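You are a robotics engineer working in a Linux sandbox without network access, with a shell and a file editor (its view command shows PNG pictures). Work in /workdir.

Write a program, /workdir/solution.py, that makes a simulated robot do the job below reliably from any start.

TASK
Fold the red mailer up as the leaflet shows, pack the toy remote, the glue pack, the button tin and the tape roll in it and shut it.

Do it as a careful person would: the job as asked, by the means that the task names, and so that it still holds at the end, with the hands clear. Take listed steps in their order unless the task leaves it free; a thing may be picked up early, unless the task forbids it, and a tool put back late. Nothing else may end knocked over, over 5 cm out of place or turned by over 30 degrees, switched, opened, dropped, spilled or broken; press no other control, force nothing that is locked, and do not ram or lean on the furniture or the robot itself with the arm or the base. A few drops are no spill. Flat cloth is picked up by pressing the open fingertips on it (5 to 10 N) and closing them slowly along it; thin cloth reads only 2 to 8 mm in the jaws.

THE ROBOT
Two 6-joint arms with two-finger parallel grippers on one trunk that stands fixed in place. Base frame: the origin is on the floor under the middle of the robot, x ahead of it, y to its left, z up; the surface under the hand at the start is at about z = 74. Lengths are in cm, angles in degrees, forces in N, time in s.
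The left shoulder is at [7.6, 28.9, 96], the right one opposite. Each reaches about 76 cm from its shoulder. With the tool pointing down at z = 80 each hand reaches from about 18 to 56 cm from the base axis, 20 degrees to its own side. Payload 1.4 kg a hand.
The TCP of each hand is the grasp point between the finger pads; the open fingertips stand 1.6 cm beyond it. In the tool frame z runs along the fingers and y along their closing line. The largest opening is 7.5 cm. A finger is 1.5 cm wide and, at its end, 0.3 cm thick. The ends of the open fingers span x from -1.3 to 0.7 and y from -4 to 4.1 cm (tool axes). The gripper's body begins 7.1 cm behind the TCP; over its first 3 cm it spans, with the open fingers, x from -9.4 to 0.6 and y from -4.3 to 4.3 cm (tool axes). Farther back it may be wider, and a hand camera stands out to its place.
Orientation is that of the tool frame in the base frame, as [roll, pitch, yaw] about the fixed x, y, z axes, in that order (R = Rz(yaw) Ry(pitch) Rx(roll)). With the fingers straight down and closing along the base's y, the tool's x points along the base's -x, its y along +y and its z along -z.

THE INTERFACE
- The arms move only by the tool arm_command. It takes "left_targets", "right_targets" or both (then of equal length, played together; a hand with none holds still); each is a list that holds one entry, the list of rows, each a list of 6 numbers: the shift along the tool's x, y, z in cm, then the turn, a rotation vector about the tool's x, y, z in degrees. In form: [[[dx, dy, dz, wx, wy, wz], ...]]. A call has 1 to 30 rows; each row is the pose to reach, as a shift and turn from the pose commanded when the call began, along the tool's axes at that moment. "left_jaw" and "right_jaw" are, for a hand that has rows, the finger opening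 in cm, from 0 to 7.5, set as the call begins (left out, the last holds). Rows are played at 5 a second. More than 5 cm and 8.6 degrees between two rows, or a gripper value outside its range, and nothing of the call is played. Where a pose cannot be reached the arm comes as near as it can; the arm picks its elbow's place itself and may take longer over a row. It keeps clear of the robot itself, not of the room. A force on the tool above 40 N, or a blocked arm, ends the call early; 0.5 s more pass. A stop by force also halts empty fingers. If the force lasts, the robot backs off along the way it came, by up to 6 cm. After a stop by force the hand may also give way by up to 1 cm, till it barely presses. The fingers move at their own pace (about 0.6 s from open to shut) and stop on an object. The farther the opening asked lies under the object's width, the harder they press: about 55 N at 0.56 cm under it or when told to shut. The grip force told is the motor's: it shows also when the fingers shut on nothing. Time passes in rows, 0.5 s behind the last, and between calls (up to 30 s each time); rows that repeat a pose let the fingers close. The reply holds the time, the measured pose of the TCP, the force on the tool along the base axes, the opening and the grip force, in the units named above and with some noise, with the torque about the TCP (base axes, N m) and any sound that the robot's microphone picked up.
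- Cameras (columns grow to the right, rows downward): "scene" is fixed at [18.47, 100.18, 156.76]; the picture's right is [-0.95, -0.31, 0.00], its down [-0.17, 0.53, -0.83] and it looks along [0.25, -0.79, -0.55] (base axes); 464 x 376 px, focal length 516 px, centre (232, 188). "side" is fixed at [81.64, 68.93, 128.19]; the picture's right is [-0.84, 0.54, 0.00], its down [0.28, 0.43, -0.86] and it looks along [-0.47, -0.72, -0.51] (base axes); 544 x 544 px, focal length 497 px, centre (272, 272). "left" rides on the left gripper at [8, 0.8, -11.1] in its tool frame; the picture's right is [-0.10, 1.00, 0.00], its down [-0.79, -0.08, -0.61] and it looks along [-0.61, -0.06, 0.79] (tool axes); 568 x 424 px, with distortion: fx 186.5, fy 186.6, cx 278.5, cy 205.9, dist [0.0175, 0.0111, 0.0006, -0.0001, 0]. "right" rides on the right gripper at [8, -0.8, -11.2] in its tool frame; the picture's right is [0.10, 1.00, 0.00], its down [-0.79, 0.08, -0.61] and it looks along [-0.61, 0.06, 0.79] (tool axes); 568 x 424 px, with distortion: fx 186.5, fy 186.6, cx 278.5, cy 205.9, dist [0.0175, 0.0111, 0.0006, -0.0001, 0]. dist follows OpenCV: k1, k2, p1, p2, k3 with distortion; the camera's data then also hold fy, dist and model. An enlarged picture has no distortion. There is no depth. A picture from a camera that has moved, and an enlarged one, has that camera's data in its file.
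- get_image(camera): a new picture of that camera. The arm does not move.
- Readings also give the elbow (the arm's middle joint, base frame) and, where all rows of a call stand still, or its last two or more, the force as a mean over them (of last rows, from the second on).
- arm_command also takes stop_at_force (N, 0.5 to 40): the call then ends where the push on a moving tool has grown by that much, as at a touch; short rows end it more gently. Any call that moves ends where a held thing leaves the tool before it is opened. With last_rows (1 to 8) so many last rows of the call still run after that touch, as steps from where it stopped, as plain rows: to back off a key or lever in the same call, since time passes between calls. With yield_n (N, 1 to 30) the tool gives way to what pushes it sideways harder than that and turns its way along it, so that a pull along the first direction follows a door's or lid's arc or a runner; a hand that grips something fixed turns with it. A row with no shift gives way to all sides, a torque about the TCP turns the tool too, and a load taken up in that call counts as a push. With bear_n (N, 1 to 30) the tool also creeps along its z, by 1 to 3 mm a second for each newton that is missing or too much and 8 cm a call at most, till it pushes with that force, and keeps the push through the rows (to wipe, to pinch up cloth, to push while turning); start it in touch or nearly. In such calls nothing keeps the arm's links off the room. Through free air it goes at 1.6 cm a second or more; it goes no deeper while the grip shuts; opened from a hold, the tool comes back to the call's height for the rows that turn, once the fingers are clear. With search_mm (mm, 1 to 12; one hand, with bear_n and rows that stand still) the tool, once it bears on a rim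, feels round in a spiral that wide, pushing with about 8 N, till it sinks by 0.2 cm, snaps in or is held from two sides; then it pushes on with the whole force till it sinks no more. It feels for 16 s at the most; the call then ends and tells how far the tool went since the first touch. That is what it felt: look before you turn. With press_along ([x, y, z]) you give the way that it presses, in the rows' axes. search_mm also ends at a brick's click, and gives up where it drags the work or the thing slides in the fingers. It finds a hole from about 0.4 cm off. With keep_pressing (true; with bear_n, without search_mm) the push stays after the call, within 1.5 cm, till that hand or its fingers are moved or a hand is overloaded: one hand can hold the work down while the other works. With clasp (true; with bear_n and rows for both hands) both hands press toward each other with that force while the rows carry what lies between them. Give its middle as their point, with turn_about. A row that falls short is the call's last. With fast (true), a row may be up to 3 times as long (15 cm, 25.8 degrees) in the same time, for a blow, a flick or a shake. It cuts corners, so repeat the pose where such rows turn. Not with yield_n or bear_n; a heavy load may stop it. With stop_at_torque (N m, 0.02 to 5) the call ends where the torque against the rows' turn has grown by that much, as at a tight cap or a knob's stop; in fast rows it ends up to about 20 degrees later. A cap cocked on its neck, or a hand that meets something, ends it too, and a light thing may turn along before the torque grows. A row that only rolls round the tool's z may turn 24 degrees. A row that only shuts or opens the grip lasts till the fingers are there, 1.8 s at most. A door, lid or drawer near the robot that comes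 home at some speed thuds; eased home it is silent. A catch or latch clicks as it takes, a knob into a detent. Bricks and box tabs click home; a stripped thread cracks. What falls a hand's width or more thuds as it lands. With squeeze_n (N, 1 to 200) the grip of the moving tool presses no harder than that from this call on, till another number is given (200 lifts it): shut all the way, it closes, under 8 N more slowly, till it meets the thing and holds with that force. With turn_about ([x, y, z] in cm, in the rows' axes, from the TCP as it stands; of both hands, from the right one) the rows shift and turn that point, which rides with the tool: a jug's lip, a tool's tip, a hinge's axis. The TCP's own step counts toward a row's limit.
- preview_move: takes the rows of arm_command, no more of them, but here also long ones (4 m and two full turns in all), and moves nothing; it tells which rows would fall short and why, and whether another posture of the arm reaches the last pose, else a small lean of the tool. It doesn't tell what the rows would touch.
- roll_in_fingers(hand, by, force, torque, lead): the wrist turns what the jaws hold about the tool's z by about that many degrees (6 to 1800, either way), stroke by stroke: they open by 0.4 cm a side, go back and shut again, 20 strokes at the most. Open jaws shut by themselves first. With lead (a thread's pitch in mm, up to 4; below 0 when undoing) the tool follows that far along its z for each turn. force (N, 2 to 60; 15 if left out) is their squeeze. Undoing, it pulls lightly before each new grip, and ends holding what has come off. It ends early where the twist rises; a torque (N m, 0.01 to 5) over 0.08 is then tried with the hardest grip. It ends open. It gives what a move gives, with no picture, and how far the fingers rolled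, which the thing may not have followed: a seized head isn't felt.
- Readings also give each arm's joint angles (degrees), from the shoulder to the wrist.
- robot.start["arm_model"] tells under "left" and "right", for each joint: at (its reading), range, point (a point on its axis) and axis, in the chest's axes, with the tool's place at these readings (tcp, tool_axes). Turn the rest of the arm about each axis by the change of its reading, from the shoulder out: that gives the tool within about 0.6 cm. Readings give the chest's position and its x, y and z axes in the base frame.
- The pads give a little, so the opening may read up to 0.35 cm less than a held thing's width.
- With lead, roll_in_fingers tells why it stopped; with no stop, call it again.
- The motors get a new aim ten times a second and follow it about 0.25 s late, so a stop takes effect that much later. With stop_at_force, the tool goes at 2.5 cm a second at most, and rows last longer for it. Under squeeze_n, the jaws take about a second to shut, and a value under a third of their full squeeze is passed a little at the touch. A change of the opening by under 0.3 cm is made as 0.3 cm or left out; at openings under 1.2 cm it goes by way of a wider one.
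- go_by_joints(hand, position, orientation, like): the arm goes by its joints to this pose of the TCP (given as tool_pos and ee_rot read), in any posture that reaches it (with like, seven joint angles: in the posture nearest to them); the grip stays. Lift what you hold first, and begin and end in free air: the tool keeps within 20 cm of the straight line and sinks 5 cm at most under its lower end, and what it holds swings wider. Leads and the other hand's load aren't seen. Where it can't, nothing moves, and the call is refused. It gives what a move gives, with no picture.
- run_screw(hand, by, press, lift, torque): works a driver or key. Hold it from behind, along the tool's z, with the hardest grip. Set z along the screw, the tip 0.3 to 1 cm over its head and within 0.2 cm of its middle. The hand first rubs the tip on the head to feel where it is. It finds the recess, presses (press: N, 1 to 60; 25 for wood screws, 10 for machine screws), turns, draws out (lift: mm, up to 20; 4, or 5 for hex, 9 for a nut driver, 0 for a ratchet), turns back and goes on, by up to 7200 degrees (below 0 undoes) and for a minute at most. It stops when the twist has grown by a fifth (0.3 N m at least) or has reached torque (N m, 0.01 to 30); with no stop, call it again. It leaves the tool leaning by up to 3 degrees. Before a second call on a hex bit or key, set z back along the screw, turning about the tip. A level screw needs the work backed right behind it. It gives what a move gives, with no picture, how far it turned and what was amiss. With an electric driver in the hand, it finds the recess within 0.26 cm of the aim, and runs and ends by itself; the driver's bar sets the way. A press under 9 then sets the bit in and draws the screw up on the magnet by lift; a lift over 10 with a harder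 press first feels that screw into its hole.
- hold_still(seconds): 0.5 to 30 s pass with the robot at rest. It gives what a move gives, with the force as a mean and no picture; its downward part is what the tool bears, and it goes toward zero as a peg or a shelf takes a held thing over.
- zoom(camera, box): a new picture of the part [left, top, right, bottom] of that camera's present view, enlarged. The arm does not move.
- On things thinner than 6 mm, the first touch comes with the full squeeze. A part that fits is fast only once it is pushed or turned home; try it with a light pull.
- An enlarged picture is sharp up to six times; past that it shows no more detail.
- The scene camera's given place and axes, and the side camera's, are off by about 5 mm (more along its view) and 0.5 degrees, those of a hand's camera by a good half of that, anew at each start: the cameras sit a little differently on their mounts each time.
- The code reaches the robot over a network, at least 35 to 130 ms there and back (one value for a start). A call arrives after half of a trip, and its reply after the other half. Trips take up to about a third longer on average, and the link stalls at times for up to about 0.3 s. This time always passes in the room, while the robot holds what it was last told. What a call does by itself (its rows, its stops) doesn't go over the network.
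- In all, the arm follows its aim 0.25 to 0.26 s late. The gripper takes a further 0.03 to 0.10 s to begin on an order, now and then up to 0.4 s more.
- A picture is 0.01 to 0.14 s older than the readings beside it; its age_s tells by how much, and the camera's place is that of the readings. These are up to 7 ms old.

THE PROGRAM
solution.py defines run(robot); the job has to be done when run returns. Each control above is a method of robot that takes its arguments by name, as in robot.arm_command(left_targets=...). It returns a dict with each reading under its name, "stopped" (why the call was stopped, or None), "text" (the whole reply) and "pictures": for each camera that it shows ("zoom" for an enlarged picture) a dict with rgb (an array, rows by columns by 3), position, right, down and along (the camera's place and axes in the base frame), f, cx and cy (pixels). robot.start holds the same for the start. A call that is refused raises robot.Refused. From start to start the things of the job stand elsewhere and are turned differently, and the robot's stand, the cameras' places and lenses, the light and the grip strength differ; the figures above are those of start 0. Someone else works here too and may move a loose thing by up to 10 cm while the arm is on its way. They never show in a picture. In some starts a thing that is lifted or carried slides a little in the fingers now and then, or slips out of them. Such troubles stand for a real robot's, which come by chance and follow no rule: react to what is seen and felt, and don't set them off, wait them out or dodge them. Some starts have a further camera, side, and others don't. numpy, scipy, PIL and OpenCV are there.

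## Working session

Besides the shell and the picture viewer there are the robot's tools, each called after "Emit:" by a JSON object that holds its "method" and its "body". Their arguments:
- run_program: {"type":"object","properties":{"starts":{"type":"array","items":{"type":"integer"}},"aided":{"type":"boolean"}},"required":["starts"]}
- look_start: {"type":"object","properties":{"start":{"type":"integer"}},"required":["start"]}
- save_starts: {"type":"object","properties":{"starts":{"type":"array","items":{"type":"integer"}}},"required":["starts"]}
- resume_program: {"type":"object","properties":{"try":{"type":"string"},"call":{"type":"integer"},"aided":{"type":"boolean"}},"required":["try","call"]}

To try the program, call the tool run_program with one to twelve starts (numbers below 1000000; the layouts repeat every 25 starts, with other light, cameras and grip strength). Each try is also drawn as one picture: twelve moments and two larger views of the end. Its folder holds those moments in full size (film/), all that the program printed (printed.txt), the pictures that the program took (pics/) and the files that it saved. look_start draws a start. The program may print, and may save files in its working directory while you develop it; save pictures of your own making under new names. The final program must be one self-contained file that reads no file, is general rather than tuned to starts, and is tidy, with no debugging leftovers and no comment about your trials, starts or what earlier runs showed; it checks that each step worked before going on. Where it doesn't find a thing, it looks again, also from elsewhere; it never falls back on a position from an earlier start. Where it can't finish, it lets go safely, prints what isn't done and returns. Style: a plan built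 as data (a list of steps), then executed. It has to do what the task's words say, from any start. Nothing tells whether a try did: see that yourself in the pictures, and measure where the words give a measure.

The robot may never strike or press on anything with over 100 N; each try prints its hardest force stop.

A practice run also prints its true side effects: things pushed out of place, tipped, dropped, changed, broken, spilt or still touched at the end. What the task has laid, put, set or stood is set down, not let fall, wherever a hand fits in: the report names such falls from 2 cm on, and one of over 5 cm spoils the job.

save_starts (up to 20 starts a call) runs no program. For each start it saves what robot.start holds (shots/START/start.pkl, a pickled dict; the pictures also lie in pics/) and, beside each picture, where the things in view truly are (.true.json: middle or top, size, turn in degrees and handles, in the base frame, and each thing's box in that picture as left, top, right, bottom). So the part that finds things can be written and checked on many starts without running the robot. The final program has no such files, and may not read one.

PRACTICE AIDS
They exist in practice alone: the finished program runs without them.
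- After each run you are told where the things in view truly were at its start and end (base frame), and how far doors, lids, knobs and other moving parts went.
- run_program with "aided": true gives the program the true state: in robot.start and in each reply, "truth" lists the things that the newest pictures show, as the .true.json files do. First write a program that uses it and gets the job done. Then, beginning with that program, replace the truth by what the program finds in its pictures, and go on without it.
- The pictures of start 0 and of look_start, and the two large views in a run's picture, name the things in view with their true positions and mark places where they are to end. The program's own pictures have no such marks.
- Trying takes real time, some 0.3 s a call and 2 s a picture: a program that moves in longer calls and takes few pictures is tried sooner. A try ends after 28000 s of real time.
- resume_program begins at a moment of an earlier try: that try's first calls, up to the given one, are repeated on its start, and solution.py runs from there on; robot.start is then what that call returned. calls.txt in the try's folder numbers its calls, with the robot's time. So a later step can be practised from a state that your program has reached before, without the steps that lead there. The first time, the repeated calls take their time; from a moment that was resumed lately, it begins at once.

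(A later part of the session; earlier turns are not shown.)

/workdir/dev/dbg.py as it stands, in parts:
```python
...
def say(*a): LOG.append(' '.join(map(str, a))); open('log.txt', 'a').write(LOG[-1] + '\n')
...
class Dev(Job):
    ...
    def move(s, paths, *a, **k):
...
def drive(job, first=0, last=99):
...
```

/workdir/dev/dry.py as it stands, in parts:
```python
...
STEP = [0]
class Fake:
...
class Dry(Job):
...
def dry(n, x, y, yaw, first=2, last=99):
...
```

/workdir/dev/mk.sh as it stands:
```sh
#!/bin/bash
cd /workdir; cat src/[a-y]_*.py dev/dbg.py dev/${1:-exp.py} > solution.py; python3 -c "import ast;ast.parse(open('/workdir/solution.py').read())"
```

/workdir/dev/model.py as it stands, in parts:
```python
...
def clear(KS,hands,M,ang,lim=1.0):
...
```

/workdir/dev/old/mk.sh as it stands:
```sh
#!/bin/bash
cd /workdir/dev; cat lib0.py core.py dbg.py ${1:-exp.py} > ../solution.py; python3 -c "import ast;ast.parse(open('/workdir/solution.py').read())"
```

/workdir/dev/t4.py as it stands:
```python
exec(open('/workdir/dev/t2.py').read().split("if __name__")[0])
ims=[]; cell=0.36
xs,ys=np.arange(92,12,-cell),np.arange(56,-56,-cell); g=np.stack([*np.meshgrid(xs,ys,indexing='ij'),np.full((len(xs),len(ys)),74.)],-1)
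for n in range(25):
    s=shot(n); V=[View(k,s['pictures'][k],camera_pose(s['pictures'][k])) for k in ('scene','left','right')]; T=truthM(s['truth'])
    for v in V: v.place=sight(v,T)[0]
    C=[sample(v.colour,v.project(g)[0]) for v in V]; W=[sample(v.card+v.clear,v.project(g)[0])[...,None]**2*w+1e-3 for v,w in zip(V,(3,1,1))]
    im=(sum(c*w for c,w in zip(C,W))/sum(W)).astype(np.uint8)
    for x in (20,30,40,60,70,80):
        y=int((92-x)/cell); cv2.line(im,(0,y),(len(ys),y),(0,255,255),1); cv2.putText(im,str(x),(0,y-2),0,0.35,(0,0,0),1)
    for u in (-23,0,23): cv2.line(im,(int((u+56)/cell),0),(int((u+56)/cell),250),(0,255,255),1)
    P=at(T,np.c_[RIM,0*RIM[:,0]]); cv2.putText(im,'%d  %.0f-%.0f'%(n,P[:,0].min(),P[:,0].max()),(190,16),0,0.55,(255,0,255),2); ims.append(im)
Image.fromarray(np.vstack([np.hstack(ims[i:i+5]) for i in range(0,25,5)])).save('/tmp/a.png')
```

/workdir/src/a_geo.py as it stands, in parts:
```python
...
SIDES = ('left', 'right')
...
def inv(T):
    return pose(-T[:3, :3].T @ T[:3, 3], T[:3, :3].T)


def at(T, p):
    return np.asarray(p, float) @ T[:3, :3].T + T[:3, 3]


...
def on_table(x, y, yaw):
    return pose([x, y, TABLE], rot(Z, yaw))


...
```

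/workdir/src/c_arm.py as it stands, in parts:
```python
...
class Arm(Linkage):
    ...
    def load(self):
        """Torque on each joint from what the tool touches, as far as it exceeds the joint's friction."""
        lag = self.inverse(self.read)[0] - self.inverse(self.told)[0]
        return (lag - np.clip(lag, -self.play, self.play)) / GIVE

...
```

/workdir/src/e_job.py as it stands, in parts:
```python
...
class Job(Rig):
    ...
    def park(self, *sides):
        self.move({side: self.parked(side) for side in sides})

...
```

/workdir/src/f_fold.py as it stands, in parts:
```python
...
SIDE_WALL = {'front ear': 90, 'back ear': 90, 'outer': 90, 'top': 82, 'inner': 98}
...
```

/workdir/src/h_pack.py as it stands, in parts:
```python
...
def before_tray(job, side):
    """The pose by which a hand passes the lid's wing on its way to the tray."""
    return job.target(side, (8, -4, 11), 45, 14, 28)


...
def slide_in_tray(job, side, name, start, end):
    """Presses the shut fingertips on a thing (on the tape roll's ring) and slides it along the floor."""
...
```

```bash
cd /workdir; cat dev/dbg.py dev/rs.sh dev/lg.sh; cat /tmp/t4.py; cat dev/exp_f.py
```

```text
import pickle, os, sys, time, traceback
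from PIL import Image
np.set_printoptions(precision=2, suppress=True, linewidth=200)
TNAME = {'front wall': 'front', 'back wall': 'back', 'lid': 'lid', 'tuck flap': 'tuck'}
for _s in SIDES:
    for _a, _b in (('front ear', 'front ear'), ('back ear', 'back ear'), ('outer wall', 'outer'), ('wall top', 'top'), ('inner wall', 'inner'), ('lid wing', 'wing')): TNAME[_s + ' ' + _a] = _s + ' ' + _b
SHORT = lambda n: ''.join(w[0] for w in n.split()).upper() if ' ' in n else n
LOG = []; FAULTS = []
def say(*a): LOG.append(' '.join(map(str, a))); open('log.txt', 'a').write(LOG[-1] + '\n')
def caller():
    f = sys._getframe(2); out = []
    while f and f.f_code.co_name not in ('drive', 'run', 'go', 'execute'):
        if f.f_code.co_name not in ('move', 'play', 'call', 'park', 'pinch', 'locate'): out.append('%s:%d' % (f.f_code.co_name, f.f_lineno - f.f_code.co_firstlineno))
        f = f.f_back
    return '<'.join(out)
class Dev(Job):
    snaps = True
    def __init__(s, robot):
        Job.__init__(s, robot); s.calls = 0; s.ang = {}; s.things = {}; s.trueM = None; s.gauge = np.eye(4); s.lags = []; s.pics = []; s.t = 0
        s.fixed = {k: {a: b for a, b in c.items() if a != 'rgb'} for k, c in robot.start['pictures'].items() if k in ('scene', 'side')}; s.absorb(robot.start)
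    def absorb(s, r):
        t = r.get('truth') or []
        for x in t:
            old = s.things.get(x['name'])
            if old and x['name'] in SIZES and np.linalg.norm(np.subtract(old['centre'], x['centre'])) > 1.5 and min(a.width for a in s.arms.values()) < 9: say('   moved', x['name'], old['centre'], '->', x['centre'], x['yaw'], x['tilt'])
            s.things[x['name']] = x
            if x['name'] == 'red mailer': s.trueM = pose([*x['centre'][:2], TABLE], rot(Z, x['yaw'])); s.lift = (x['centre'][2] - 74.15, x['tilt'])
        s.ang.update({TNAME[x['name'][11:]]: x['now'] for x in t if 'now' in x})
    def call(s, name, **kw):
        r = Job.call(s, name, **kw); s.calls += 1; s.absorb(r); s.t = r.get('t', s.t)
        if 'left_tool_pos' in r:
            for line in r['text'].split('\n'):
                key = line.split(':')[0]
                if not (key.startswith(('left_', 'right_', 'chest')) or key == 't' or 'joints allow' in key or 'stops so far' in key or not key): say('  !! call', s.calls, caller(), line[:170])
            s.lags.append({k: dict(call=s.calls, told=a.inverse(a.told)[0], read=a.inverse(a.read)[0], head=a.heading.copy(), push=a.push, plan=a.planned) for k, a in s.arms.items()})
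        return r
    def row(s, arm, goal, push):
        T = Job.row(s, arm, goal, push)
        if arm.margin < 0: say('  IK', caller(), arm.side, 'margin %.0f' % arm.margin, arm.planned.round(0))
        return T
    def state(s):
        if s.trueM is None: return ''
        D = inv(s.place) @ s.gauge @ s.trueM
        return ' '.join('%s=%.0f' % (SHORT(k), s.ang[k]) for k in PANELS if abs(s.ang.get(k, 0)) >= 1.5 and (k in s.loose or abs(s.ang[k] - s.angles.get(k, 0)) > 2.5)) + ' d(%.1f %.1f %.0f)' % (D[0, 3], D[1, 3], heading(D)) + (' up%.1f/%d' % s.lift if s.lift[0] > 0.25 or s.lift[1] > 1 else '')
    def snap(s, name, p=(0, 0, 4), size=44):
        cam = 'side' if 'side' in s.fixed else 'scene'; c = s.fixed[cam]; q = at(inv(camera_pose(c)) @ s.place, p); u, v = c['cx'] + c['f'] * q[0] / q[2], c['cy'] + c['f'] * q[1] / q[2]; h = size * c['f'] / q[2] / 2
        W, H = 2 * c['cx'], 2 * c['cy']
        r = s.call('zoom', camera=cam, box=[int(max(0, u - h)), int(max(0, v - h * H / W)), int(min(W, u + h)), int(min(H, v + h * H / W))])
        Image.fromarray(r['pictures']['zoom']['rgb']).save('s%03d_%s.jpg' % (s.calls, name), quality=88)
    def move(s, paths, *a, **k):
        who = caller()
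        try: Job.move(s, paths, *a, **k)
        finally:
            near = [x for x in paths if at(s.arms[x].goal, TIP)[2] < TABLE + 8 or s.arms[x].push.any() or 'wing' in who or 'tuck' in who or 'lid' in who]
            if s.snaps and near and not who.startswith(('survey', 'square_up')): s.snap(who.split('<')[0].replace(':', '_'))
            if not who.startswith('survey'): say('  [%d %s]' % (s.calls, who), s.state() if s.snaps and near else '', *['|%s e%s w%.2f' % (x[0], (at(inv(s.place) @ s.arms[x].now(), TIP) - at(inv(s.place) @ s.arms[x].goal, TIP)).round(1).tolist(), s.arms[x].width) + s.force(x) for x in paths])
        if FAULTS and who.startswith(FAULTS[0]):
            FAULTS.pop(0); s.astray |= set(paths); raise Failed('injected')
    def measure(s, name, bent):
        r = Job.measure(s, name, bent); say('  <%d measure %s %.0f true %.0f>' % (s.calls, name, r, s.ang.get(name, 0))); return r
    def tell_apart(s, *shapes):
        Job.tell_apart(s, *shapes); say('  <%d tell_apart' % s.calls, {SHORT(k): (s.angles[k], round(s.ang.get(k, 0))) for k in shapes[0]})
    def force(s, x):
        a = s.arms[x]
        if not a.push.any(): return ''
        T, P, A = a.forward(a.q); lag = a.inverse(a.told)[0] - a.inverse(a.read)[0] - SAG * weight_torques(T, P, A); tau = (lag - a.play * a.heading * 0.7) / GIVE
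        J = np.array([joint_torques(P, A, at(T, TIP), e) for e in np.eye(3)] + list(A.T / 100)).T; W = 1 / (a.play / GIVE); S = np.array([9, 9, 9, 15, 15, 15.])
        w = S * np.linalg.solve((J * S).T * W ** 2 @ (J * S) + np.eye(6) * .25, (J * S).T * W ** 2 @ tau)
        return ' F%s' % (s.place[:3, :3].T @ w[:3]).round(1).tolist()
    def locate(s, *unknown):
        before = (s.place, dict(s.angles), sorted(s.loose | set(unknown)), unknown); s.seen = []
        try: return Job.locate(s, *unknown)
        finally:
            pickle.dump(dict(views=s.seen, before=before, after=(s.place, dict(s.angles)), true=(s.gauge @ s.trueM if s.trueM is not None else None, dict(s.ang)), things=s.things, gauge=s.gauge, arms={k: (a.now(), a.width, a.q) for k, a in s.arms.items()}), open('v%03d.pkl' % s.calls, 'wb'))
            say('  <%d locate %s t=%.0f> (%.1f %.1f %.0f) ag %.2f' % (s.calls, caller(), s.t, *s.place[:2, 3], heading(s.place), AG[-1] if AG else 0), s.state(), '| err', *['%s%+.0f' % (SHORT(k), s.angles.get(k, 0) - s.ang.get(k, 0)) for k in before[2] if abs(s.angles.get(k, 0) - s.ang.get(k, 0)) > 1.5])
    def mark(s, name):
        s.wait(0.5); d = {k: v for k, v in s.__dict__.items() if k not in ('robot', 'seen')}; pickle.dump({**d, "arms": {k: a.__dict__ for k, a in s.arms.items()}}, open("state_%s_%d.pkl" % (name, s.calls), "wb"))
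AG = []; _fit_mailer = fit_mailer; _calibrate = calibrate; _View = View; CUR = []
def fit_mailer(*a, **k): r = _fit_mailer(*a, **k); AG.append(r[2]); return r
class View(_View):
    def __init__(v, camera, picture, place):
        _View.__init__(v, camera, picture, place)
        if CUR and hasattr(CUR[0], 'seen') and picture is not CUR[0].scene_picture: CUR[0].seen.append((camera, picture, place))
def calibrate(job, sightings):
    t = time.time(); r = _calibrate(job, sightings)
    if len(sightings) > 4:
        if job.trueM is not None:
            a = np.subtract(*(job.things['red mailer %s inner wall' % k]['centre'] for k in SIDES[::-1])) if all('red mailer %s inner wall' % k in job.things for k in SIDES) else job.trueM[:3, 0]
            job.gauge = job.place @ inv(on_table(*job.trueM[:2, 3], math.degrees(math.atan2(a[1], a[0]))))
        say('  cal', len(sightings), 'misfit med %.1f max %.1f' % (np.median(r), max(r)), 'gauge', at(job.gauge, (40, 0, 74)) - (40, 0, 74), '%.1f' % heading(job.gauge), 't %.1f' % (time.time() - t))
        pickle.dump(dict(sightings=sightings, views=job.seen, place=job.place, things=job.things, gauge=job.gauge, errors={k: a.errors for k, a in job.arms.items()}, start=job.robot.start), open('cal.pkl', 'wb'))
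    return r
def resume(robot, path):
    G = Dev.__new__(Dev); G.__dict__.update(pickle.load(open(path, 'rb'))); G.robot = robot
    for k, d in list(G.arms.items()): G.arms[k] = Arm.__new__(Arm); G.arms[k].__dict__.update(d)
    return G
_spot = spot; _fit_thing = fit_thing; _recover = recover; NF = [0]
def thing_error(job, name, T):
    t = job.things.get(name)
    if T is None or not t: return ''
    true = job.gauge @ pose(np.array(t['centre']) - Z * SIZES[name][2] / 2, rot(Z, t['yaw']))
    return 'err %s%s' % ((T[:3, 3] - true[:3, 3]).round(1).tolist(), ' %.0f' % wrap(heading(T) - heading(true), 180) if SIZES[name][0] > 5 else '')
def keep(job, view, name, guesses, tag):
    NF[0] += 1; v = [v for v in job.seen if v[2] is view.place][-1:]
    pickle.dump(dict(views=v, name=name, guesses=guesses, things=job.things, gauge=job.gauge, place=job.place), open('%s%03d%s.pkl' % (tag, job.calls, view.camera[0]), 'wb'))
def spot(job, view, name, guess=None):
    guesses = [] if guess is None else [guess]
    q, T = _spot(job, view, name, guess); keep(job, view, name, guesses, 'g')
    if q > .25 or len(guesses): say('  spot', job.calls, caller(), view.camera[0], 'q %.2f' % q, '' if T is None else T[:3, 3].round(1).tolist(), thing_error(job, name, T))
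    return q, T
def fit_thing(view, name, guess, *a):
    q, T = _fit_thing(view, name, guess, *a)
    if sys._getframe(1).f_code.co_name == 'put_in':
        job = CUR[0]; keep(job, view, name, [guess], 'h'); say('  inhand', job.calls, 'q %.2f' % q, 'shift', (inv(guess) @ T)[:2, 3].round(1).tolist(), 'guess', thing_error(job, name, guess), 'fit', thing_error(job, name, T))
    return q, T
def recover(job):
    say('== recover call', job.calls); _recover(job); say('== recovered call', job.calls)
class Enough(Exception): pass
def drive(job, first=0, last=99):
    CUR[:] = [job]; job.seen = []
    for k, v in dict(clicks_before={k: -1 for k, n in (('right', 14), ('left', 16)) if first > n}, packed={}, refuted=[], carrier=None, settled=first > 1, astray=set()).items(): job.__dict__.setdefault(k, v)
    def wrapped(n, what, step):
        def go(job, *args):
            if job.calls != calls0: job.mark('%02d' % n)
            if n > last: raise Enough()
            say('== %d %s call %d t %.0f' % (n, what, job.calls, job.t))
            try: step(job, *args)
            except Exception as e: say('FAILED', job.calls, repr(e), traceback.format_exc(limit=-2) if not isinstance(e, Failed) else ''); job.snap('failed'); raise
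        return go
    calls0 = job.calls; PLAN[:] = [(what, back, wrapped(n, what, step), *args) for n, (what, back, step, *args) in enumerate(PLAN)]
    try: rest = execute(job, first); print('not done: ' + rest[0] if rest else 'all done', 't %.0f' % job.t)
    except Enough: print('done', last)
    except Exception as e: say(traceback.format_exc(limit=-3)); print('CRASH', repr(e))
    say('== end call', job.calls); job.snap('end')
    pickle.dump(job.lags, open('lags.pkl', 'wb'))
#!/bin/bash
# rs.sh run start saved-step [first [last]] : build a resume program, print the call to resume from; X=extra code, C=call
cd /workdir; f=$(ls runs/$1_start$2/state_$(printf %02d $3)${C:+_$C}*.pkl | head -1)
printf "%s\ndef run(robot):\n    drive(resume(robot, '/workdir/$f'), ${4:-$3}, ${5:-99})\n" "$X" > dev/exp_r.py; bash dev/mk.sh exp_r.py; echo $f; python3 -c "
import pickle; print('call', pickle.load(open('$f','rb'))['calls'])"
#!/bin/bash
# lg.sh run start [from-step [to-step]] : compact log
f=/workdir/runs/$1_start$2/log.txt
awk -v a=${3:-0} -v b=${4:-99} '/^== [0-9]/{n=$2} n>=a && n<=b' $f | sed 's/<[a-z_]*:[0-9]*//g; s/, / /g; s/-0\.0\b/0/g; s/\b0\.0\b/0/g; s/\b0\././g' | cut -c1-${W:-170}
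exec(open('/workdir/dev/base.py').read())
for run in sorted(sum((glob.glob('/workdir/runs/%s_start*' % r) for r in sys.argv[1:]), [])):
    out = []
    for step, name in ((19, 'toy remote'), (20, 'glue pack'), (21, 'button tin'), (22, 'tape roll')):
        fs, es = (sorted(glob.glob('%s/state_%02d_*.pkl' % (run, k))) for k in (step, 22))
        if not fs or not es: continue
        o = name.split()[0][:4]
        for f in (fs[0], es[0])[:1 + (step < 22)]:
            d = pickle.load(open(f, 'rb')); t = d['things'][name]; u, v, z = at(inv(d['trueM']), t['centre'])
            o += ' %4.1f %4.1f' % (u, v) + (' %3.0f' % wrap(t['yaw'] - heading(d['trueM']), 180) if step < 21 else '') + ' >'
        out.append(o[:-2])
    print(run.split('/')[-1].replace('_start', ':').ljust(6), ' | '.join(out))
_lies_well = lies_well; TOLD = set()
def lies_well(job, name, thing):
    r = _lies_well(job, name, thing); say('  lies_well', name, r, at(inv(job.place), thing[:3, 3]).round(1))
    if FORCE and name not in TOLD: TOLD.add(name); return False
    return r
def run(robot):
    global FORCE
    x = robot.start['truth']; tape = [t for t in x if t['name'] == 'tape roll']
    FORCE = not (tape and tape[0]['centre'][0] > 71)
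    say('FORCE', FORCE)
    drive(Dev(robot))
```

```bash
cd /workdir; cat dev/dry.py | head -80; cat dev/base.py; ls shots/3 shots/3/pics
```

```text
"""dry.py layout x y yaw [first last]: plays the plan on a fake robot, reports reach and clearance trouble"""
exec(open('/workdir/dev/base.py').read()); exec(open('/workdir/dev/model.py').read())
for _f in glob.glob('/workdir/src/y_*.py'): exec(open(_f).read())
exec(open('/workdir/dev/dbg.py').read()); os.makedirs('/tmp/dry', exist_ok=True); os.chdir('/tmp/dry')
FULL = os.environ.get('FULL'); WORST = {}
def note(kind, value, more=''):
    key = (kind, STEP[0], sys._getframe(1).f_locals.get('who', ''))
    if value < WORST.get(key, (99,))[0]: WORST[key] = (value, more)
STEP = [0]
class Fake:
    class Refused(Exception): pass
    def __init__(s, n):
        s.start = shot(n); s.K = {k: Linkage(s.start, k) for k in SIDES}
        s.T = {k: read_pose(s.start, k) for k in s.K}; s.jaw = {k: 7.5 for k in s.K}; s.held = 0.25
    def reply(s):
        r = dict(stopped=None, text='t: 0 click', t=0, pictures={}, truth=[])
        for k in s.K:
            q = s.K[k].inverse(s.T[k])[0]
            if s.job: a = s.job.arms[k]; q = a.planned
            F = s.K[k].forward(q)[0]; r[k + '_tool_pos'] = F[:3, 3]; r[k + '_ee_rot'] = Rotation.from_matrix(F[:3, :3]).as_euler('xyz', degrees=True)
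            r[k + '_joint angles'] = np.insert(q, 2, 0); r[k + '_gripper_width'] = s.jaw[k] or s.held
        return r
    def arm_command(s, **kw):
        who = caller().replace('arm_command:1<', '')
        s.held = {10: 2.6 if PLAN[STEP[0]][2] is pack else 3.7, 200: 0.85, 2: 0.85, 15: 0.7}.get(kw.get('squeeze_n'), s.held); T0 = dict(s.T); N = max(len(kw[k + '_targets'][0]) for k in s.K if k + '_targets' in kw)
        for i in range(N):
            for k in s.K:
                if k + '_targets' in kw: s.T[k] = T0[k] @ nudge(kw[k + '_targets'][0][i]); s.jaw[k] = kw.get(k + '_jaw', s.jaw[k])
            if i % 3 == 0 or i == N - 1:
                S = {k: parts(s.K[k], s.T[k], s.jaw[k])[0] for k in s.K}; LK = ('motor', 'j4', 'fore', 'upper')
                if FULL:
                    C = {k: [np.vstack([P[::1 if l else 3] for n, P in S[k].items() if (n in LK) == l]) for l in (False, True)] for k in S}
                    for l1 in (0, 1):
                        tree = cKDTree(C['left'][l1])
                        for l2 in (0, 1):
                            d = tree.query(C['right'][l2], distance_upper_bound=6)[0].min() - (0, 0.7, 1.7)[l1 + l2]
                            if d < 2.5: note('ARMS', d, ('hands', 'hand-link', 'links')[l1 + l2])
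                for k in S:
                    P = np.vstack([S[k][n] for n in S[k] if n not in ('upper', 'fore')])
                    d = min(np.maximum(P[:, 0] - 16.5, P[:, 2] - 85.8).min(), np.maximum(np.hypot(S[k]['cam'][:, 0] - 6, abs(S[k]['cam'][:, 1]) - 30) - 5.5, S[k]['cam'][:, 2] - 100).min())
                    if d < 0.7: note('BODY', d, k)
        return s.reply()
    def hold_still(s, **kw): return s.reply()
class Dry(Job):
    def locate(s, *unknown):
        for k in unknown: s.angles.setdefault(k, 0)
    def measure(s, *a): return 60
    def tell_apart(s, *shapes): s.angles.update(shapes[0])
    def view(s, camera): return None
    def row(s, arm, goal, push):
        T = Job.row(s, arm, goal, push); who = caller()
        if arm.margin < 3: note('IK', arm.margin, '%s %s' % (arm.side, arm.planned.round(0)))
        if FULL:
            pp = parts(s.robot.K[arm.side], goal, s.robot.jaw[arm.side])[0]; tip = at(goal, TIP); poses = panel_poses(s.place, s.angles)
            for n, P in pp.items():
                z = P[(P - tip) @ goal[:3, 2] < -3][:, 2]
                if len(z) and z.min() < TABLE + 1: note('TABLE', z.min() - TABLE, arm.side + ' ' + n)
                if n != 'upper' and (FULL == '2' or n[:2] not in ('f+', 'f-') or abs(at(inv(s.place), tip)[2]) > 9 and not push.any()):
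                    for pn, d in panel_dist(P, poses).items():
                        if d < 0.8: note('BOX', d, '%s %s %s tip %s' % (arm.side, n, pn, at(inv(s.place), tip).round(1)))
        return T
def spot(job, view, name, guesses=()):
    x = {t['name']: t for t in job.robot.start['truth']}[name]
    if len(guesses) and in_tray(job, guesses[0]): return 1, guesses[0]
    return 1, pose(np.array(x['centre']) - Z * SIZES[name][2] / 2, rot(Z, x['yaw']))
def fit_thing(*a): return 0, None
def colours(*a): return 0, 0
def dry(n, x, y, yaw, first=2, last=99):
    F = Fake(n); F.job = None; job = F.job = Dry(F); job.place = job.home = on_table(x, y, yaw); job.room = np.ones((160, 280), np.float32) * (GROUND[..., 0] > float(os.environ.get('EDGE', 0))); WORST.clear()
    if first == 0:
        job.place = on_table(39, 0, -90)
        for l in LOOKOUTS: job.move({k: job.target(k, *l) for k in SIDES}, dict.fromkeys(SIDES, 0))
        job.place = on_table(x, y, yaw)
    job.move({k: job.target(k, (14, -1, 11), 0, 12, 10) for k in SIDES})
    if first >= 18: job.angles = dict(front=90, back=90, lid=0, **{f'{s} {k}': v for s in SIDES for k, v in SIDE_WALL.items()}); job.park(*SIDES)
    for i, (what, _, step, *args) in list(enumerate(PLAN))[18 if first >= 18 else 2:last + 1]:
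        STEP[0] = i; step(job, *args)
    return [(k, v) for k, v in WORST.items() if k[1] >= first]
if __name__ == '__main__':
    a = sys.argv[1:]
import sys, pickle, json, glob, os
for _f in sorted(glob.glob('/workdir/src/[a-x]_*.py')): exec(compile(open(_f).read(), _f, 'exec'))
np.set_printoptions(precision=2, suppress=True, linewidth=200)
def shot(n):
    s = pickle.load(open(f'/workdir/shots/{n}/start.pkl', 'rb')); th = {}
    for f in glob.glob(f'/workdir/shots/{n}/pics/*.true.json'):
        for t in json.load(open(f))['things']: th[t['name']] = t
    s['truth'] = list(th.values()); return s
shots/3:
pics
start.pkl

shots/3/pics:
000_left.json
000_left.png
000_left.true.json
000_right.json
000_right.png
000_right.true.json
000_scene.json
000_scene.png
000_scene.true.json
000_side.json
000_side.png
000_side.true.json
```

```bash
cd /workdir; cat src/f_fold.py | sed -n 1,215p
```

```text
# ---------------------------------------------------------------- folding the tray
# Panels and points are named as for the right hand.

SIDE_WALL = {'front ear': 90, 'back ear': 90, 'outer': 90, 'top': 82, 'inner': 98}
SPRUNG_WALL = {'outer': 50, 'top': 47, 'inner': 62}


def panel(name, **angles):
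    """The pose of a panel in the mailer's frame at these angles of the folds."""
    def full(name):
        return name if name in MIDDLE_PANELS else 'right ' + name.replace('_', ' ')

    return panel_poses(np.eye(4), {full(key): angle for key, angle in angles.items()})[full(name)]


def spring(angle):
    """The moment (N cm) that holds a long crease when it is first bent to this angle."""
    return min(0.55 * angle + 5, 1.1 * angle)


def withdrawn(target, distance):
    return target[0] @ pose(-distance * Z)


def pinch(job, side, target, what, **options):
    """Shuts the fingers on one layer of card."""
    job.move({side: target}, {side: 0}, hold=3, **options)
    need(0.1 < job.arms[side].width < 0.9, f'the {side} hand missed the {what}')


def on_floor(job, side, height=CARD, force=0, brace=(0, 0)):
    """The shut fingers on the floor panel, braced against the other hand's push."""
    return job.target(side, (-1, -3.5, height), 0, 38, -8, push=(-brace[0], -brace[1], -force))


def pin_floor(job, side):
    if job.holder != 'floor':
        job.move({side: [on_floor(job, side, 9), on_floor(job, side, 1.5)]}, {side: 0})
        job.move({side: [on_floor(job, side), on_floor(job, side, force=20)]}, step=1)
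        job.holder = 'floor'


def overhangs(job):
    """Whether the front wall reaches over the table's edge, where a finger gets under it as it lies."""
    return not room_at(job, at(job.place, [(u, -9.2, 0) for u in (-5, 0, 5)])).any()


def lift_ear(job, side):
    """Catches the cut edge of the front ear with one fingertip and bends the ear up, so that a finger fits under it."""
    helper, ear, opening, edge, length = OTHER[side], side + ' front ear', 4.5, 15.35, 4.85

    def finger(u, z, inward=0, down=0):
        return job.target(side, (u, -7.4, z), 0, tilt, -3, (0, -opening / 2, 1.6), (-inward, 0, -down))

    def arc(angle, force):
        return finger(edge - length + length * cos(angle), length * sin(angle), force * cos(angle), force * sin(angle) / 2)

    def pinned(brace=0):
        return on_floor(job, helper, force=20, brace=(brace, 0))

    if job.angles.get('front', 0) > 10 or overhangs(job):
        return
    job.move({side: job.target(side, (edge + 1, -7.4, 8), 0, 12, -3)}, {side: opening})
    pin_floor(job, helper)
    for force, tilt in ((4, 12), (4, 15), (4.5, 8), (3.5, 11), (5, 10), (3, 18)):
        job.locate()
        job.move({side: finger(edge + 1.2, 1)})
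        job.move({side: [finger(edge + 0.85, 0), finger(edge + 0.75, 0, 0, 1.5), finger(edge, 0, 2, 1.5), finger(edge, 0, force, 1.5),
                         finger(edge, 0, force, 1)], helper: [pinned()] * 3 + [pinned(force / 2)]}, step=0.4, hold=1)
        job.move({side: [arc(angle, force) for angle in (1, 2.5, 5, 9, 14, 20, 26, 32)]}, hold=1)
        lifted = job.measure(ear, {ear: 16}) > 22
        job.move({side: [arc(28, 0.5 * force), arc(26, 0), finger(edge + 1.5, 2.5), finger(edge + 3, 6)],
                  helper: [pinned(force / 3), pinned()]}, step=0.8)
        if lifted:
            job.angles[ear] = 10
            return
    raise Failed('the ear stays flat')


def lift_front(job, side):
    """Pinches the lifted ear and bends the front wall up by it, so that a finger fits under the wall."""
    ear = side + ' front ear'

    def scoop(u, z, force=0):
        return job.target(side, (u, -8.2, z), 0, 36, -5, (0, -1.3, 1.6), (-force, 0, -force))

    def held(wall, angle, share=0):
        T, moment = panel('front_ear', front=wall, front_ear=angle), share * spring(wall) / 2
        return job.aimed(side, at(T, (12.7, -8.2, CARD / 2)), T[:3, :3] @ -X, T[:3, :3] @ -Y,
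                         push=moment / 2.8 * np.array([0, sin(wall), cos(wall)]), moment=-moment * X)

    if job.angles.get('front', 0) > 10 or overhangs(job):
        return
    pin_floor(job, OTHER[side])
    job.move({side: [scoop(18.5, 6), scoop(16.9, 1.8)]}, {side: 2.6})
    job.move({side: [scoop(16.6, 1.5), scoop(16.2, 0.2), scoop(15.6, 0.2, 1), scoop(14.9, 0.2, 1)]}, step=0.4)
    job.move({side: [scoop(14.2, 0.7), held(0, 50)]}, step=0.6)
    pinch(job, side, held(0, 50), 'ear')
    job.move({side: [held(wall, 50 + wall / 2.2, 1) for wall in np.linspace(0, 35, 7)]}, hold=3)
    job.move({side: [held(25, 55, 0.5), held(15, 45), held(15, 35)]})
    job.move({side: [held(15, 35)] * 2 + [withdrawn(held(15, 35), 4), job.target(side, (16, -9, 8), 45, 36, 15)]}, {side: 2.6})
    job.angles.update({'front': 15, ear: 33})
    job.locate('front')
    need(job.angles['front'] > 8, 'the front wall stays flat')


def on_wall(job, side, angle=89, press=0, moment=0, up=0, brace=(0, 0)):
    """The hand that holds the front wall at an angle, and with it presses the mailer on the table."""
    (u, tilt, radius), tipped = job.grip[side], job.angles.get('floor', 0)
    point = at(panel('front', floor=tipped, front=angle), (u, -5.4 - radius, CARD / 2)) + up * Z
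    return job.target(side, point, 90, tilt, 90 - angle - tipped, (0.6, 0, 1.6), (-brace[0], brace[1], -press), (-moment, 0, 0))


def scoop_front(job, side):
    """Gets one finger under the front wall, lifts it and shuts on it."""
    helper, pitch = OTHER[side], 30

    def finger(v, z, opening, push=(0, 0), u=5.5):
        return job.target(side, (u, v, z), 90, 44, pitch, (0.6, opening / 2, 1.6), (0, *push))

    def under(angle, opening, depth, share=1):
        across, along = share * 0.75 * spring(angle) / 5.75, share * np.interp(angle, (20, 45), (2.2, 0))
        return finger(-5.4 - 5.75 * cos(angle) + depth * sin(pitch), 5.75 * sin(angle) - depth * cos(pitch), opening,
                      (across * sin(angle) + along * cos(angle), across * cos(angle) - along * sin(angle)))

    while pitch > 22 and not job.arms[side].reaches(finger(-12.2, 2.2, 4)[0]):
        pitch -= 2
    pin_floor(job, helper)
    job.move({side: [finger(-10.5, 8, 4, u=12), finger(-11.5, 6, 4), finger(-12.2, 3, 4)]}, {side: 4})
    for _ in range(3):
        angle = job.angles.get('front', 0)
        depth, opening = (2.55, 2.8) if angle > 27 else (2.2, 5.5) if overhangs(job) else ((5.75 * sin(angle) - 0.5) / cos(pitch), 4)
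        edge, low = -5.4 - 5.75 * cos(angle), min(0.5, 5.75 * sin(angle) - depth * cos(pitch))
        job.move({side: [finger(edge - 1.2, 2.2, opening), finger(edge - 0.9, low, opening), under(angle, opening, depth, 0)]},
                 {side: opening}, step=0.7)
        job.move({side: [under(lifted, opening, depth) for lifted in np.linspace(angle + 3, 60 if angle > 27 else 68, 6)],
                  helper: on_floor(job, helper, force=20, brace=(0, 3))}, step=0.6, hold=3)
        if angle > 27:
            break
        path = [under(lowered, opening, depth, share) for lowered, share in ((45, 0.6), (30, 0.2), (24, 0))]
        job.move({side: path + [finger(-12, 2.2, opening)], helper: on_floor(job, helper, force=20)}, step=0.7)
        job.angles['front'] = 36
        job.locate('front')
    job.grip[side] = (5.5, 44, 3.2)
    pinch(job, side, on_wall(job, side, 60, 3, 35), 'front wall', step=0.6)
    job.move({helper: [on_floor(job, helper), on_floor(job, helper, 11), job.parked(helper)], side: on_wall(job, side, 60, 8, 35)})
    job.holder = side


def stand_front(job, side):
    """Bends the front wall well past upright, so that it springs back to stand by itself."""
    if job.angles.get('front', 0) < 55:
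        scoop_front(job, side)
    else:
        hold_wall(job, side)
    top = max(angle for angle in range(90, 146) if angle == 90 or job.arms[side].reaches(on_wall(job, side, angle)[0]))
    job.move({side: [on_wall(job, side, angle, 12, spring(angle) + 12 * 3.2 * cos(angle)) for angle in np.linspace(70, top, 6)]})
    job.wait(12)
    job.move({side: [on_wall(job, side, angle, 8, 1.3 * (angle - 84)) for angle in (top - 16, 105, 85)]})
    job.move({side: on_wall(job, side, 85)}, {side: 2.5}, hold=2)
    job.angles.update({'front': 83, side + ' front ear': 3})
    job.locate('front')
    need(job.angles['front'] > 72, 'the front wall does not stand')
    job.move({side: on_wall(job, side, 85)}, hold=1)
    pinch(job, side, on_wall(job, side, 85), 'front wall')
    job.move({side: on_wall(job, side, 88, 8)})
    job.angles['front'] = 88


def hold_wall(job, side, press=8, moment=0):
    """Has this hand hold the front wall, and the other one let go of it."""
    if job.holder != side:
        job.grip[side], angle = (7, 38, 3.2), job.angles['front']
        job.move({side: [on_wall(job, side, angle, up=9), on_wall(job, side, angle, up=4)]}, {side: 3})
        job.move({side: on_wall(job, side, angle)}, step=1.5)
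        pinch(job, side, on_wall(job, side, angle), 'front wall')
        release_wall(job)
    job.angles['floor'] = 0
    job.move({side: on_wall(job, side, 89, press, moment)})
    job.holder, job.angles['front'] = side, 89


def release_wall(job):
    side, job.holder = job.holder, None
    if side in SIDES:
        job.move({side: on_wall(job, side)})
        job.move({side: [on_wall(job, side)] * 2 + [on_wall(job, side, up=5), on_wall(job, side, up=9),
                                                    job.target(side, (16, -6, 14), 70, 30, 8), job.parked(side)]}, {side: 3})


def fold_front_ear(job, side):
    """Pinches the front ear and bends it far enough to spring back square."""
    ear = side + ' front ear'

    def held(angle, height=2.3, moment=0):
        T = panel('front_ear', front=88, front_ear=angle)
        return job.aimed(side, at(T, (14.3, -5.4 - height, CARD / 2)), T[:3, :3] @ (0.2, 1, 0), T[:3, :3] @ -X, moment=moment * Z)

    hold_wall(job, OTHER[side])
    job.locate(ear)
    start = job.angles[ear] + 11
    job.move({side: held(start, 11)}, {side: 4.5})
    job.move({side: held(start)}, step=2)
    pinch(job, side, held(start), 'front ear')
    job.move({side: [held(angle, moment=angle / 18) for angle in np.linspace(start, 157, 9)]}, turn=8, hold=5)
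    kept = job.arms[side].width > 0.1
    job.move({side: [held(angle) for angle in np.linspace(157, 88, 5)]}, turn=8)
    job.move({side: [held(88), held(88), held(88, 11), job.target(side, (18, 1, 12), 0, 25, 5)]}, {side: 3.5})
    job.angles[ear] = 86 if kept else 45
    job.locate()
    need(kept, 'the front ear slipped out of the fingers')


def fold_back_ear(job, side):
```

```bash
cd /workdir; tail -12 dev/dry.py; cat > /tmp/d5.py <<'E'
import os; os.environ['FULL']='1'
src = open('/workdir/dev/dry.py').read().split("if __name__")[0]; exec(src)
for (x, y, yaw) in ((39, 0, -91.5), (42.5, 0, -90), (37.5, 3, -94)):
  for side in SIDES:
    for name, start, end in (('toy remote', (1.6, 2.65), (0, 2.65)), ('toy remote', (0, 1.2), (0, 2.65)), ('toy remote', (0, 0), (0, 2.65)), ('glue pack', (0, -3.3), (0, -1.9)), ('button tin', (7.4, -3), (5.4, -1.6)), ('tape roll', (7.4, -1.6), (5.5, -1.65)), ('tape roll', (-7.4, -3), (-5.5, -1.65))):
        F = Fake(3); F.job = None; job = F.job = Dry(F); job.place = job.home = on_table(x, y, yaw)
        job.angles = dict(front=90, back=90, lid=0, **{f'{s} {k}': v for s in SIDES for k, v in SIDE_WALL.items()}); job.park(*SIDES); WORST.clear(); STEP[0] = 18
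        slide_in_tray(job, side, name, np.array(start), end); job.move({side: before_tray(job, side)})
        out = ['%s %.1f %s' % (k[0], v[0], v[1]) for k, v in WORST.items() if v[0] < (0.45 if k[0] == 'BOX' else 99)]
        if out: print((x, y, yaw), side, name, start, out)
E
python3 /tmp/d5.py
```

```text
    if first == 0:
        job.place = on_table(39, 0, -90)
        for l in LOOKOUTS: job.move({k: job.target(k, *l) for k in SIDES}, dict.fromkeys(SIDES, 0))
        job.place = on_table(x, y, yaw)
    job.move({k: job.target(k, (14, -1, 11), 0, 12, 10) for k in SIDES})
    if first >= 18: job.angles = dict(front=90, back=90, lid=0, **{f'{s} {k}': v for s in SIDES for k, v in SIDE_WALL.items()}); job.park(*SIDES)
    for i, (what, _, step, *args) in list(enumerate(PLAN))[18 if first >= 18 else 2:last + 1]:
        STEP[0] = i; step(job, *args)
    return [(k, v) for k, v in WORST.items() if k[1] >= first]
if __name__ == '__main__':
    a = sys.argv[1:]
    for k, v in dry(int(a[0]), *map(float, a[1:4]), *map(int, a[4:])): print(*k, '%.1f' % v[0], v[1])
(39, 0, -91.5) left toy remote (1.6, 2.65) ['BOX 0.2 left f+ tuck tip [-1.6  1.1  9.1]']
(39, 0, -91.5) left tape roll (-7.4, -3) ['ARMS 1.5 hand-link', 'ARMS 1.5 hand-link']
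(39, 0, -91.5) right toy remote (1.6, 2.65) ['BOX 0.2 right f- tuck tip [1.6 1.1 9.1]']
(39, 0, -91.5) right tape roll (-7.4, -3) ['ARMS 0.9 hand-link', 'ARMS 0.9 hand-link']
(42.5, 0, -90) left toy remote (1.6, 2.65) ['BOX 0.2 left f+ tuck tip [-1.6  1.1  9.1]']
(42.5, 0, -90) left tape roll (-7.4, -3) ['ARMS 1.7 hand-link', 'ARMS 1.6 hand-link']
(42.5, 0, -90) right toy remote (1.6, 2.65) ['BOX 0.2 right f- tuck tip [1.6 1.1 9.1]']
(42.5, 0, -90) right tape roll (-7.4, -3) ['ARMS 1.1 hand-link', 'ARMS 1.1 hand-link']
(37.5, 3, -94) left toy remote (1.6, 2.65) ['BOX 0.2 left f+ tuck tip [-1.6  1.1  9.1]']
(37.5, 3, -94) left tape roll (-7.4, -3) ['ARMS 1.8 hand-link', 'ARMS 1.8 hand-link']
(37.5, 3, -94) right toy remote (1.6, 2.65) ['BOX 0.2 right f- tuck tip [1.6 1.1 9.1]']
(37.5, 3, -94) right tape roll (-7.4, -3) ['ARMS 0.7 hand-link', 'ARMS 0.6 hand-link']
```

```bash
cd /workdir; cat > dev/exp_s.py <<'E'
import json, glob
_slot = slot; OFF = {}
def slot(job, side, name):
    u, v = _slot(job, side, name)
    if sys._getframe(1).f_code.co_name == 'put_in' and name in OFF: u, v = u + np.sign(u or 1) * OFF[name][0], v + OFF[name][1]
    return u, v
_slide = slide_in_tray
def slide_in_tray(job, side, name, start, end):
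    true = lambda: at(inv(job.trueM), job.things[name]['centre']).round(1)
    say('  slide', name, start.round(1), end, 'true', true()); _slide(job, side, name, start, end); say('  slid', true())
def run(robot):
    me = [t for t in robot.start['truth'] if t['name'] == 'red mailer'][0]['centre']
    def far(n):
        return min([np.linalg.norm(np.subtract(t['centre'], me)) for f in glob.glob('/workdir/shots/%d/pics/*.true.json' % n) for t in json.load(open(f))['things'] if t['name'] == 'red mailer'])
    n = min(range(25), key=far)
    if n in (1, 6): OFF.update({'toy remote': (1.6, 0), 'glue pack': (0, -1.2), 'button tin': (1.5, 0), 'tape roll': (0, -1.1)})
    if n in (3, 9): OFF.update({'toy remote': (0, -1.4), 'glue pack': (1.4, 0), 'button tin': (0, -1.1), 'tape roll': (1.5, 0)})
    say('layout', n, OFF)
    drive(Dev(robot))
E
bash dev/mk.sh exp_s.py
```

```text
(no output)
```

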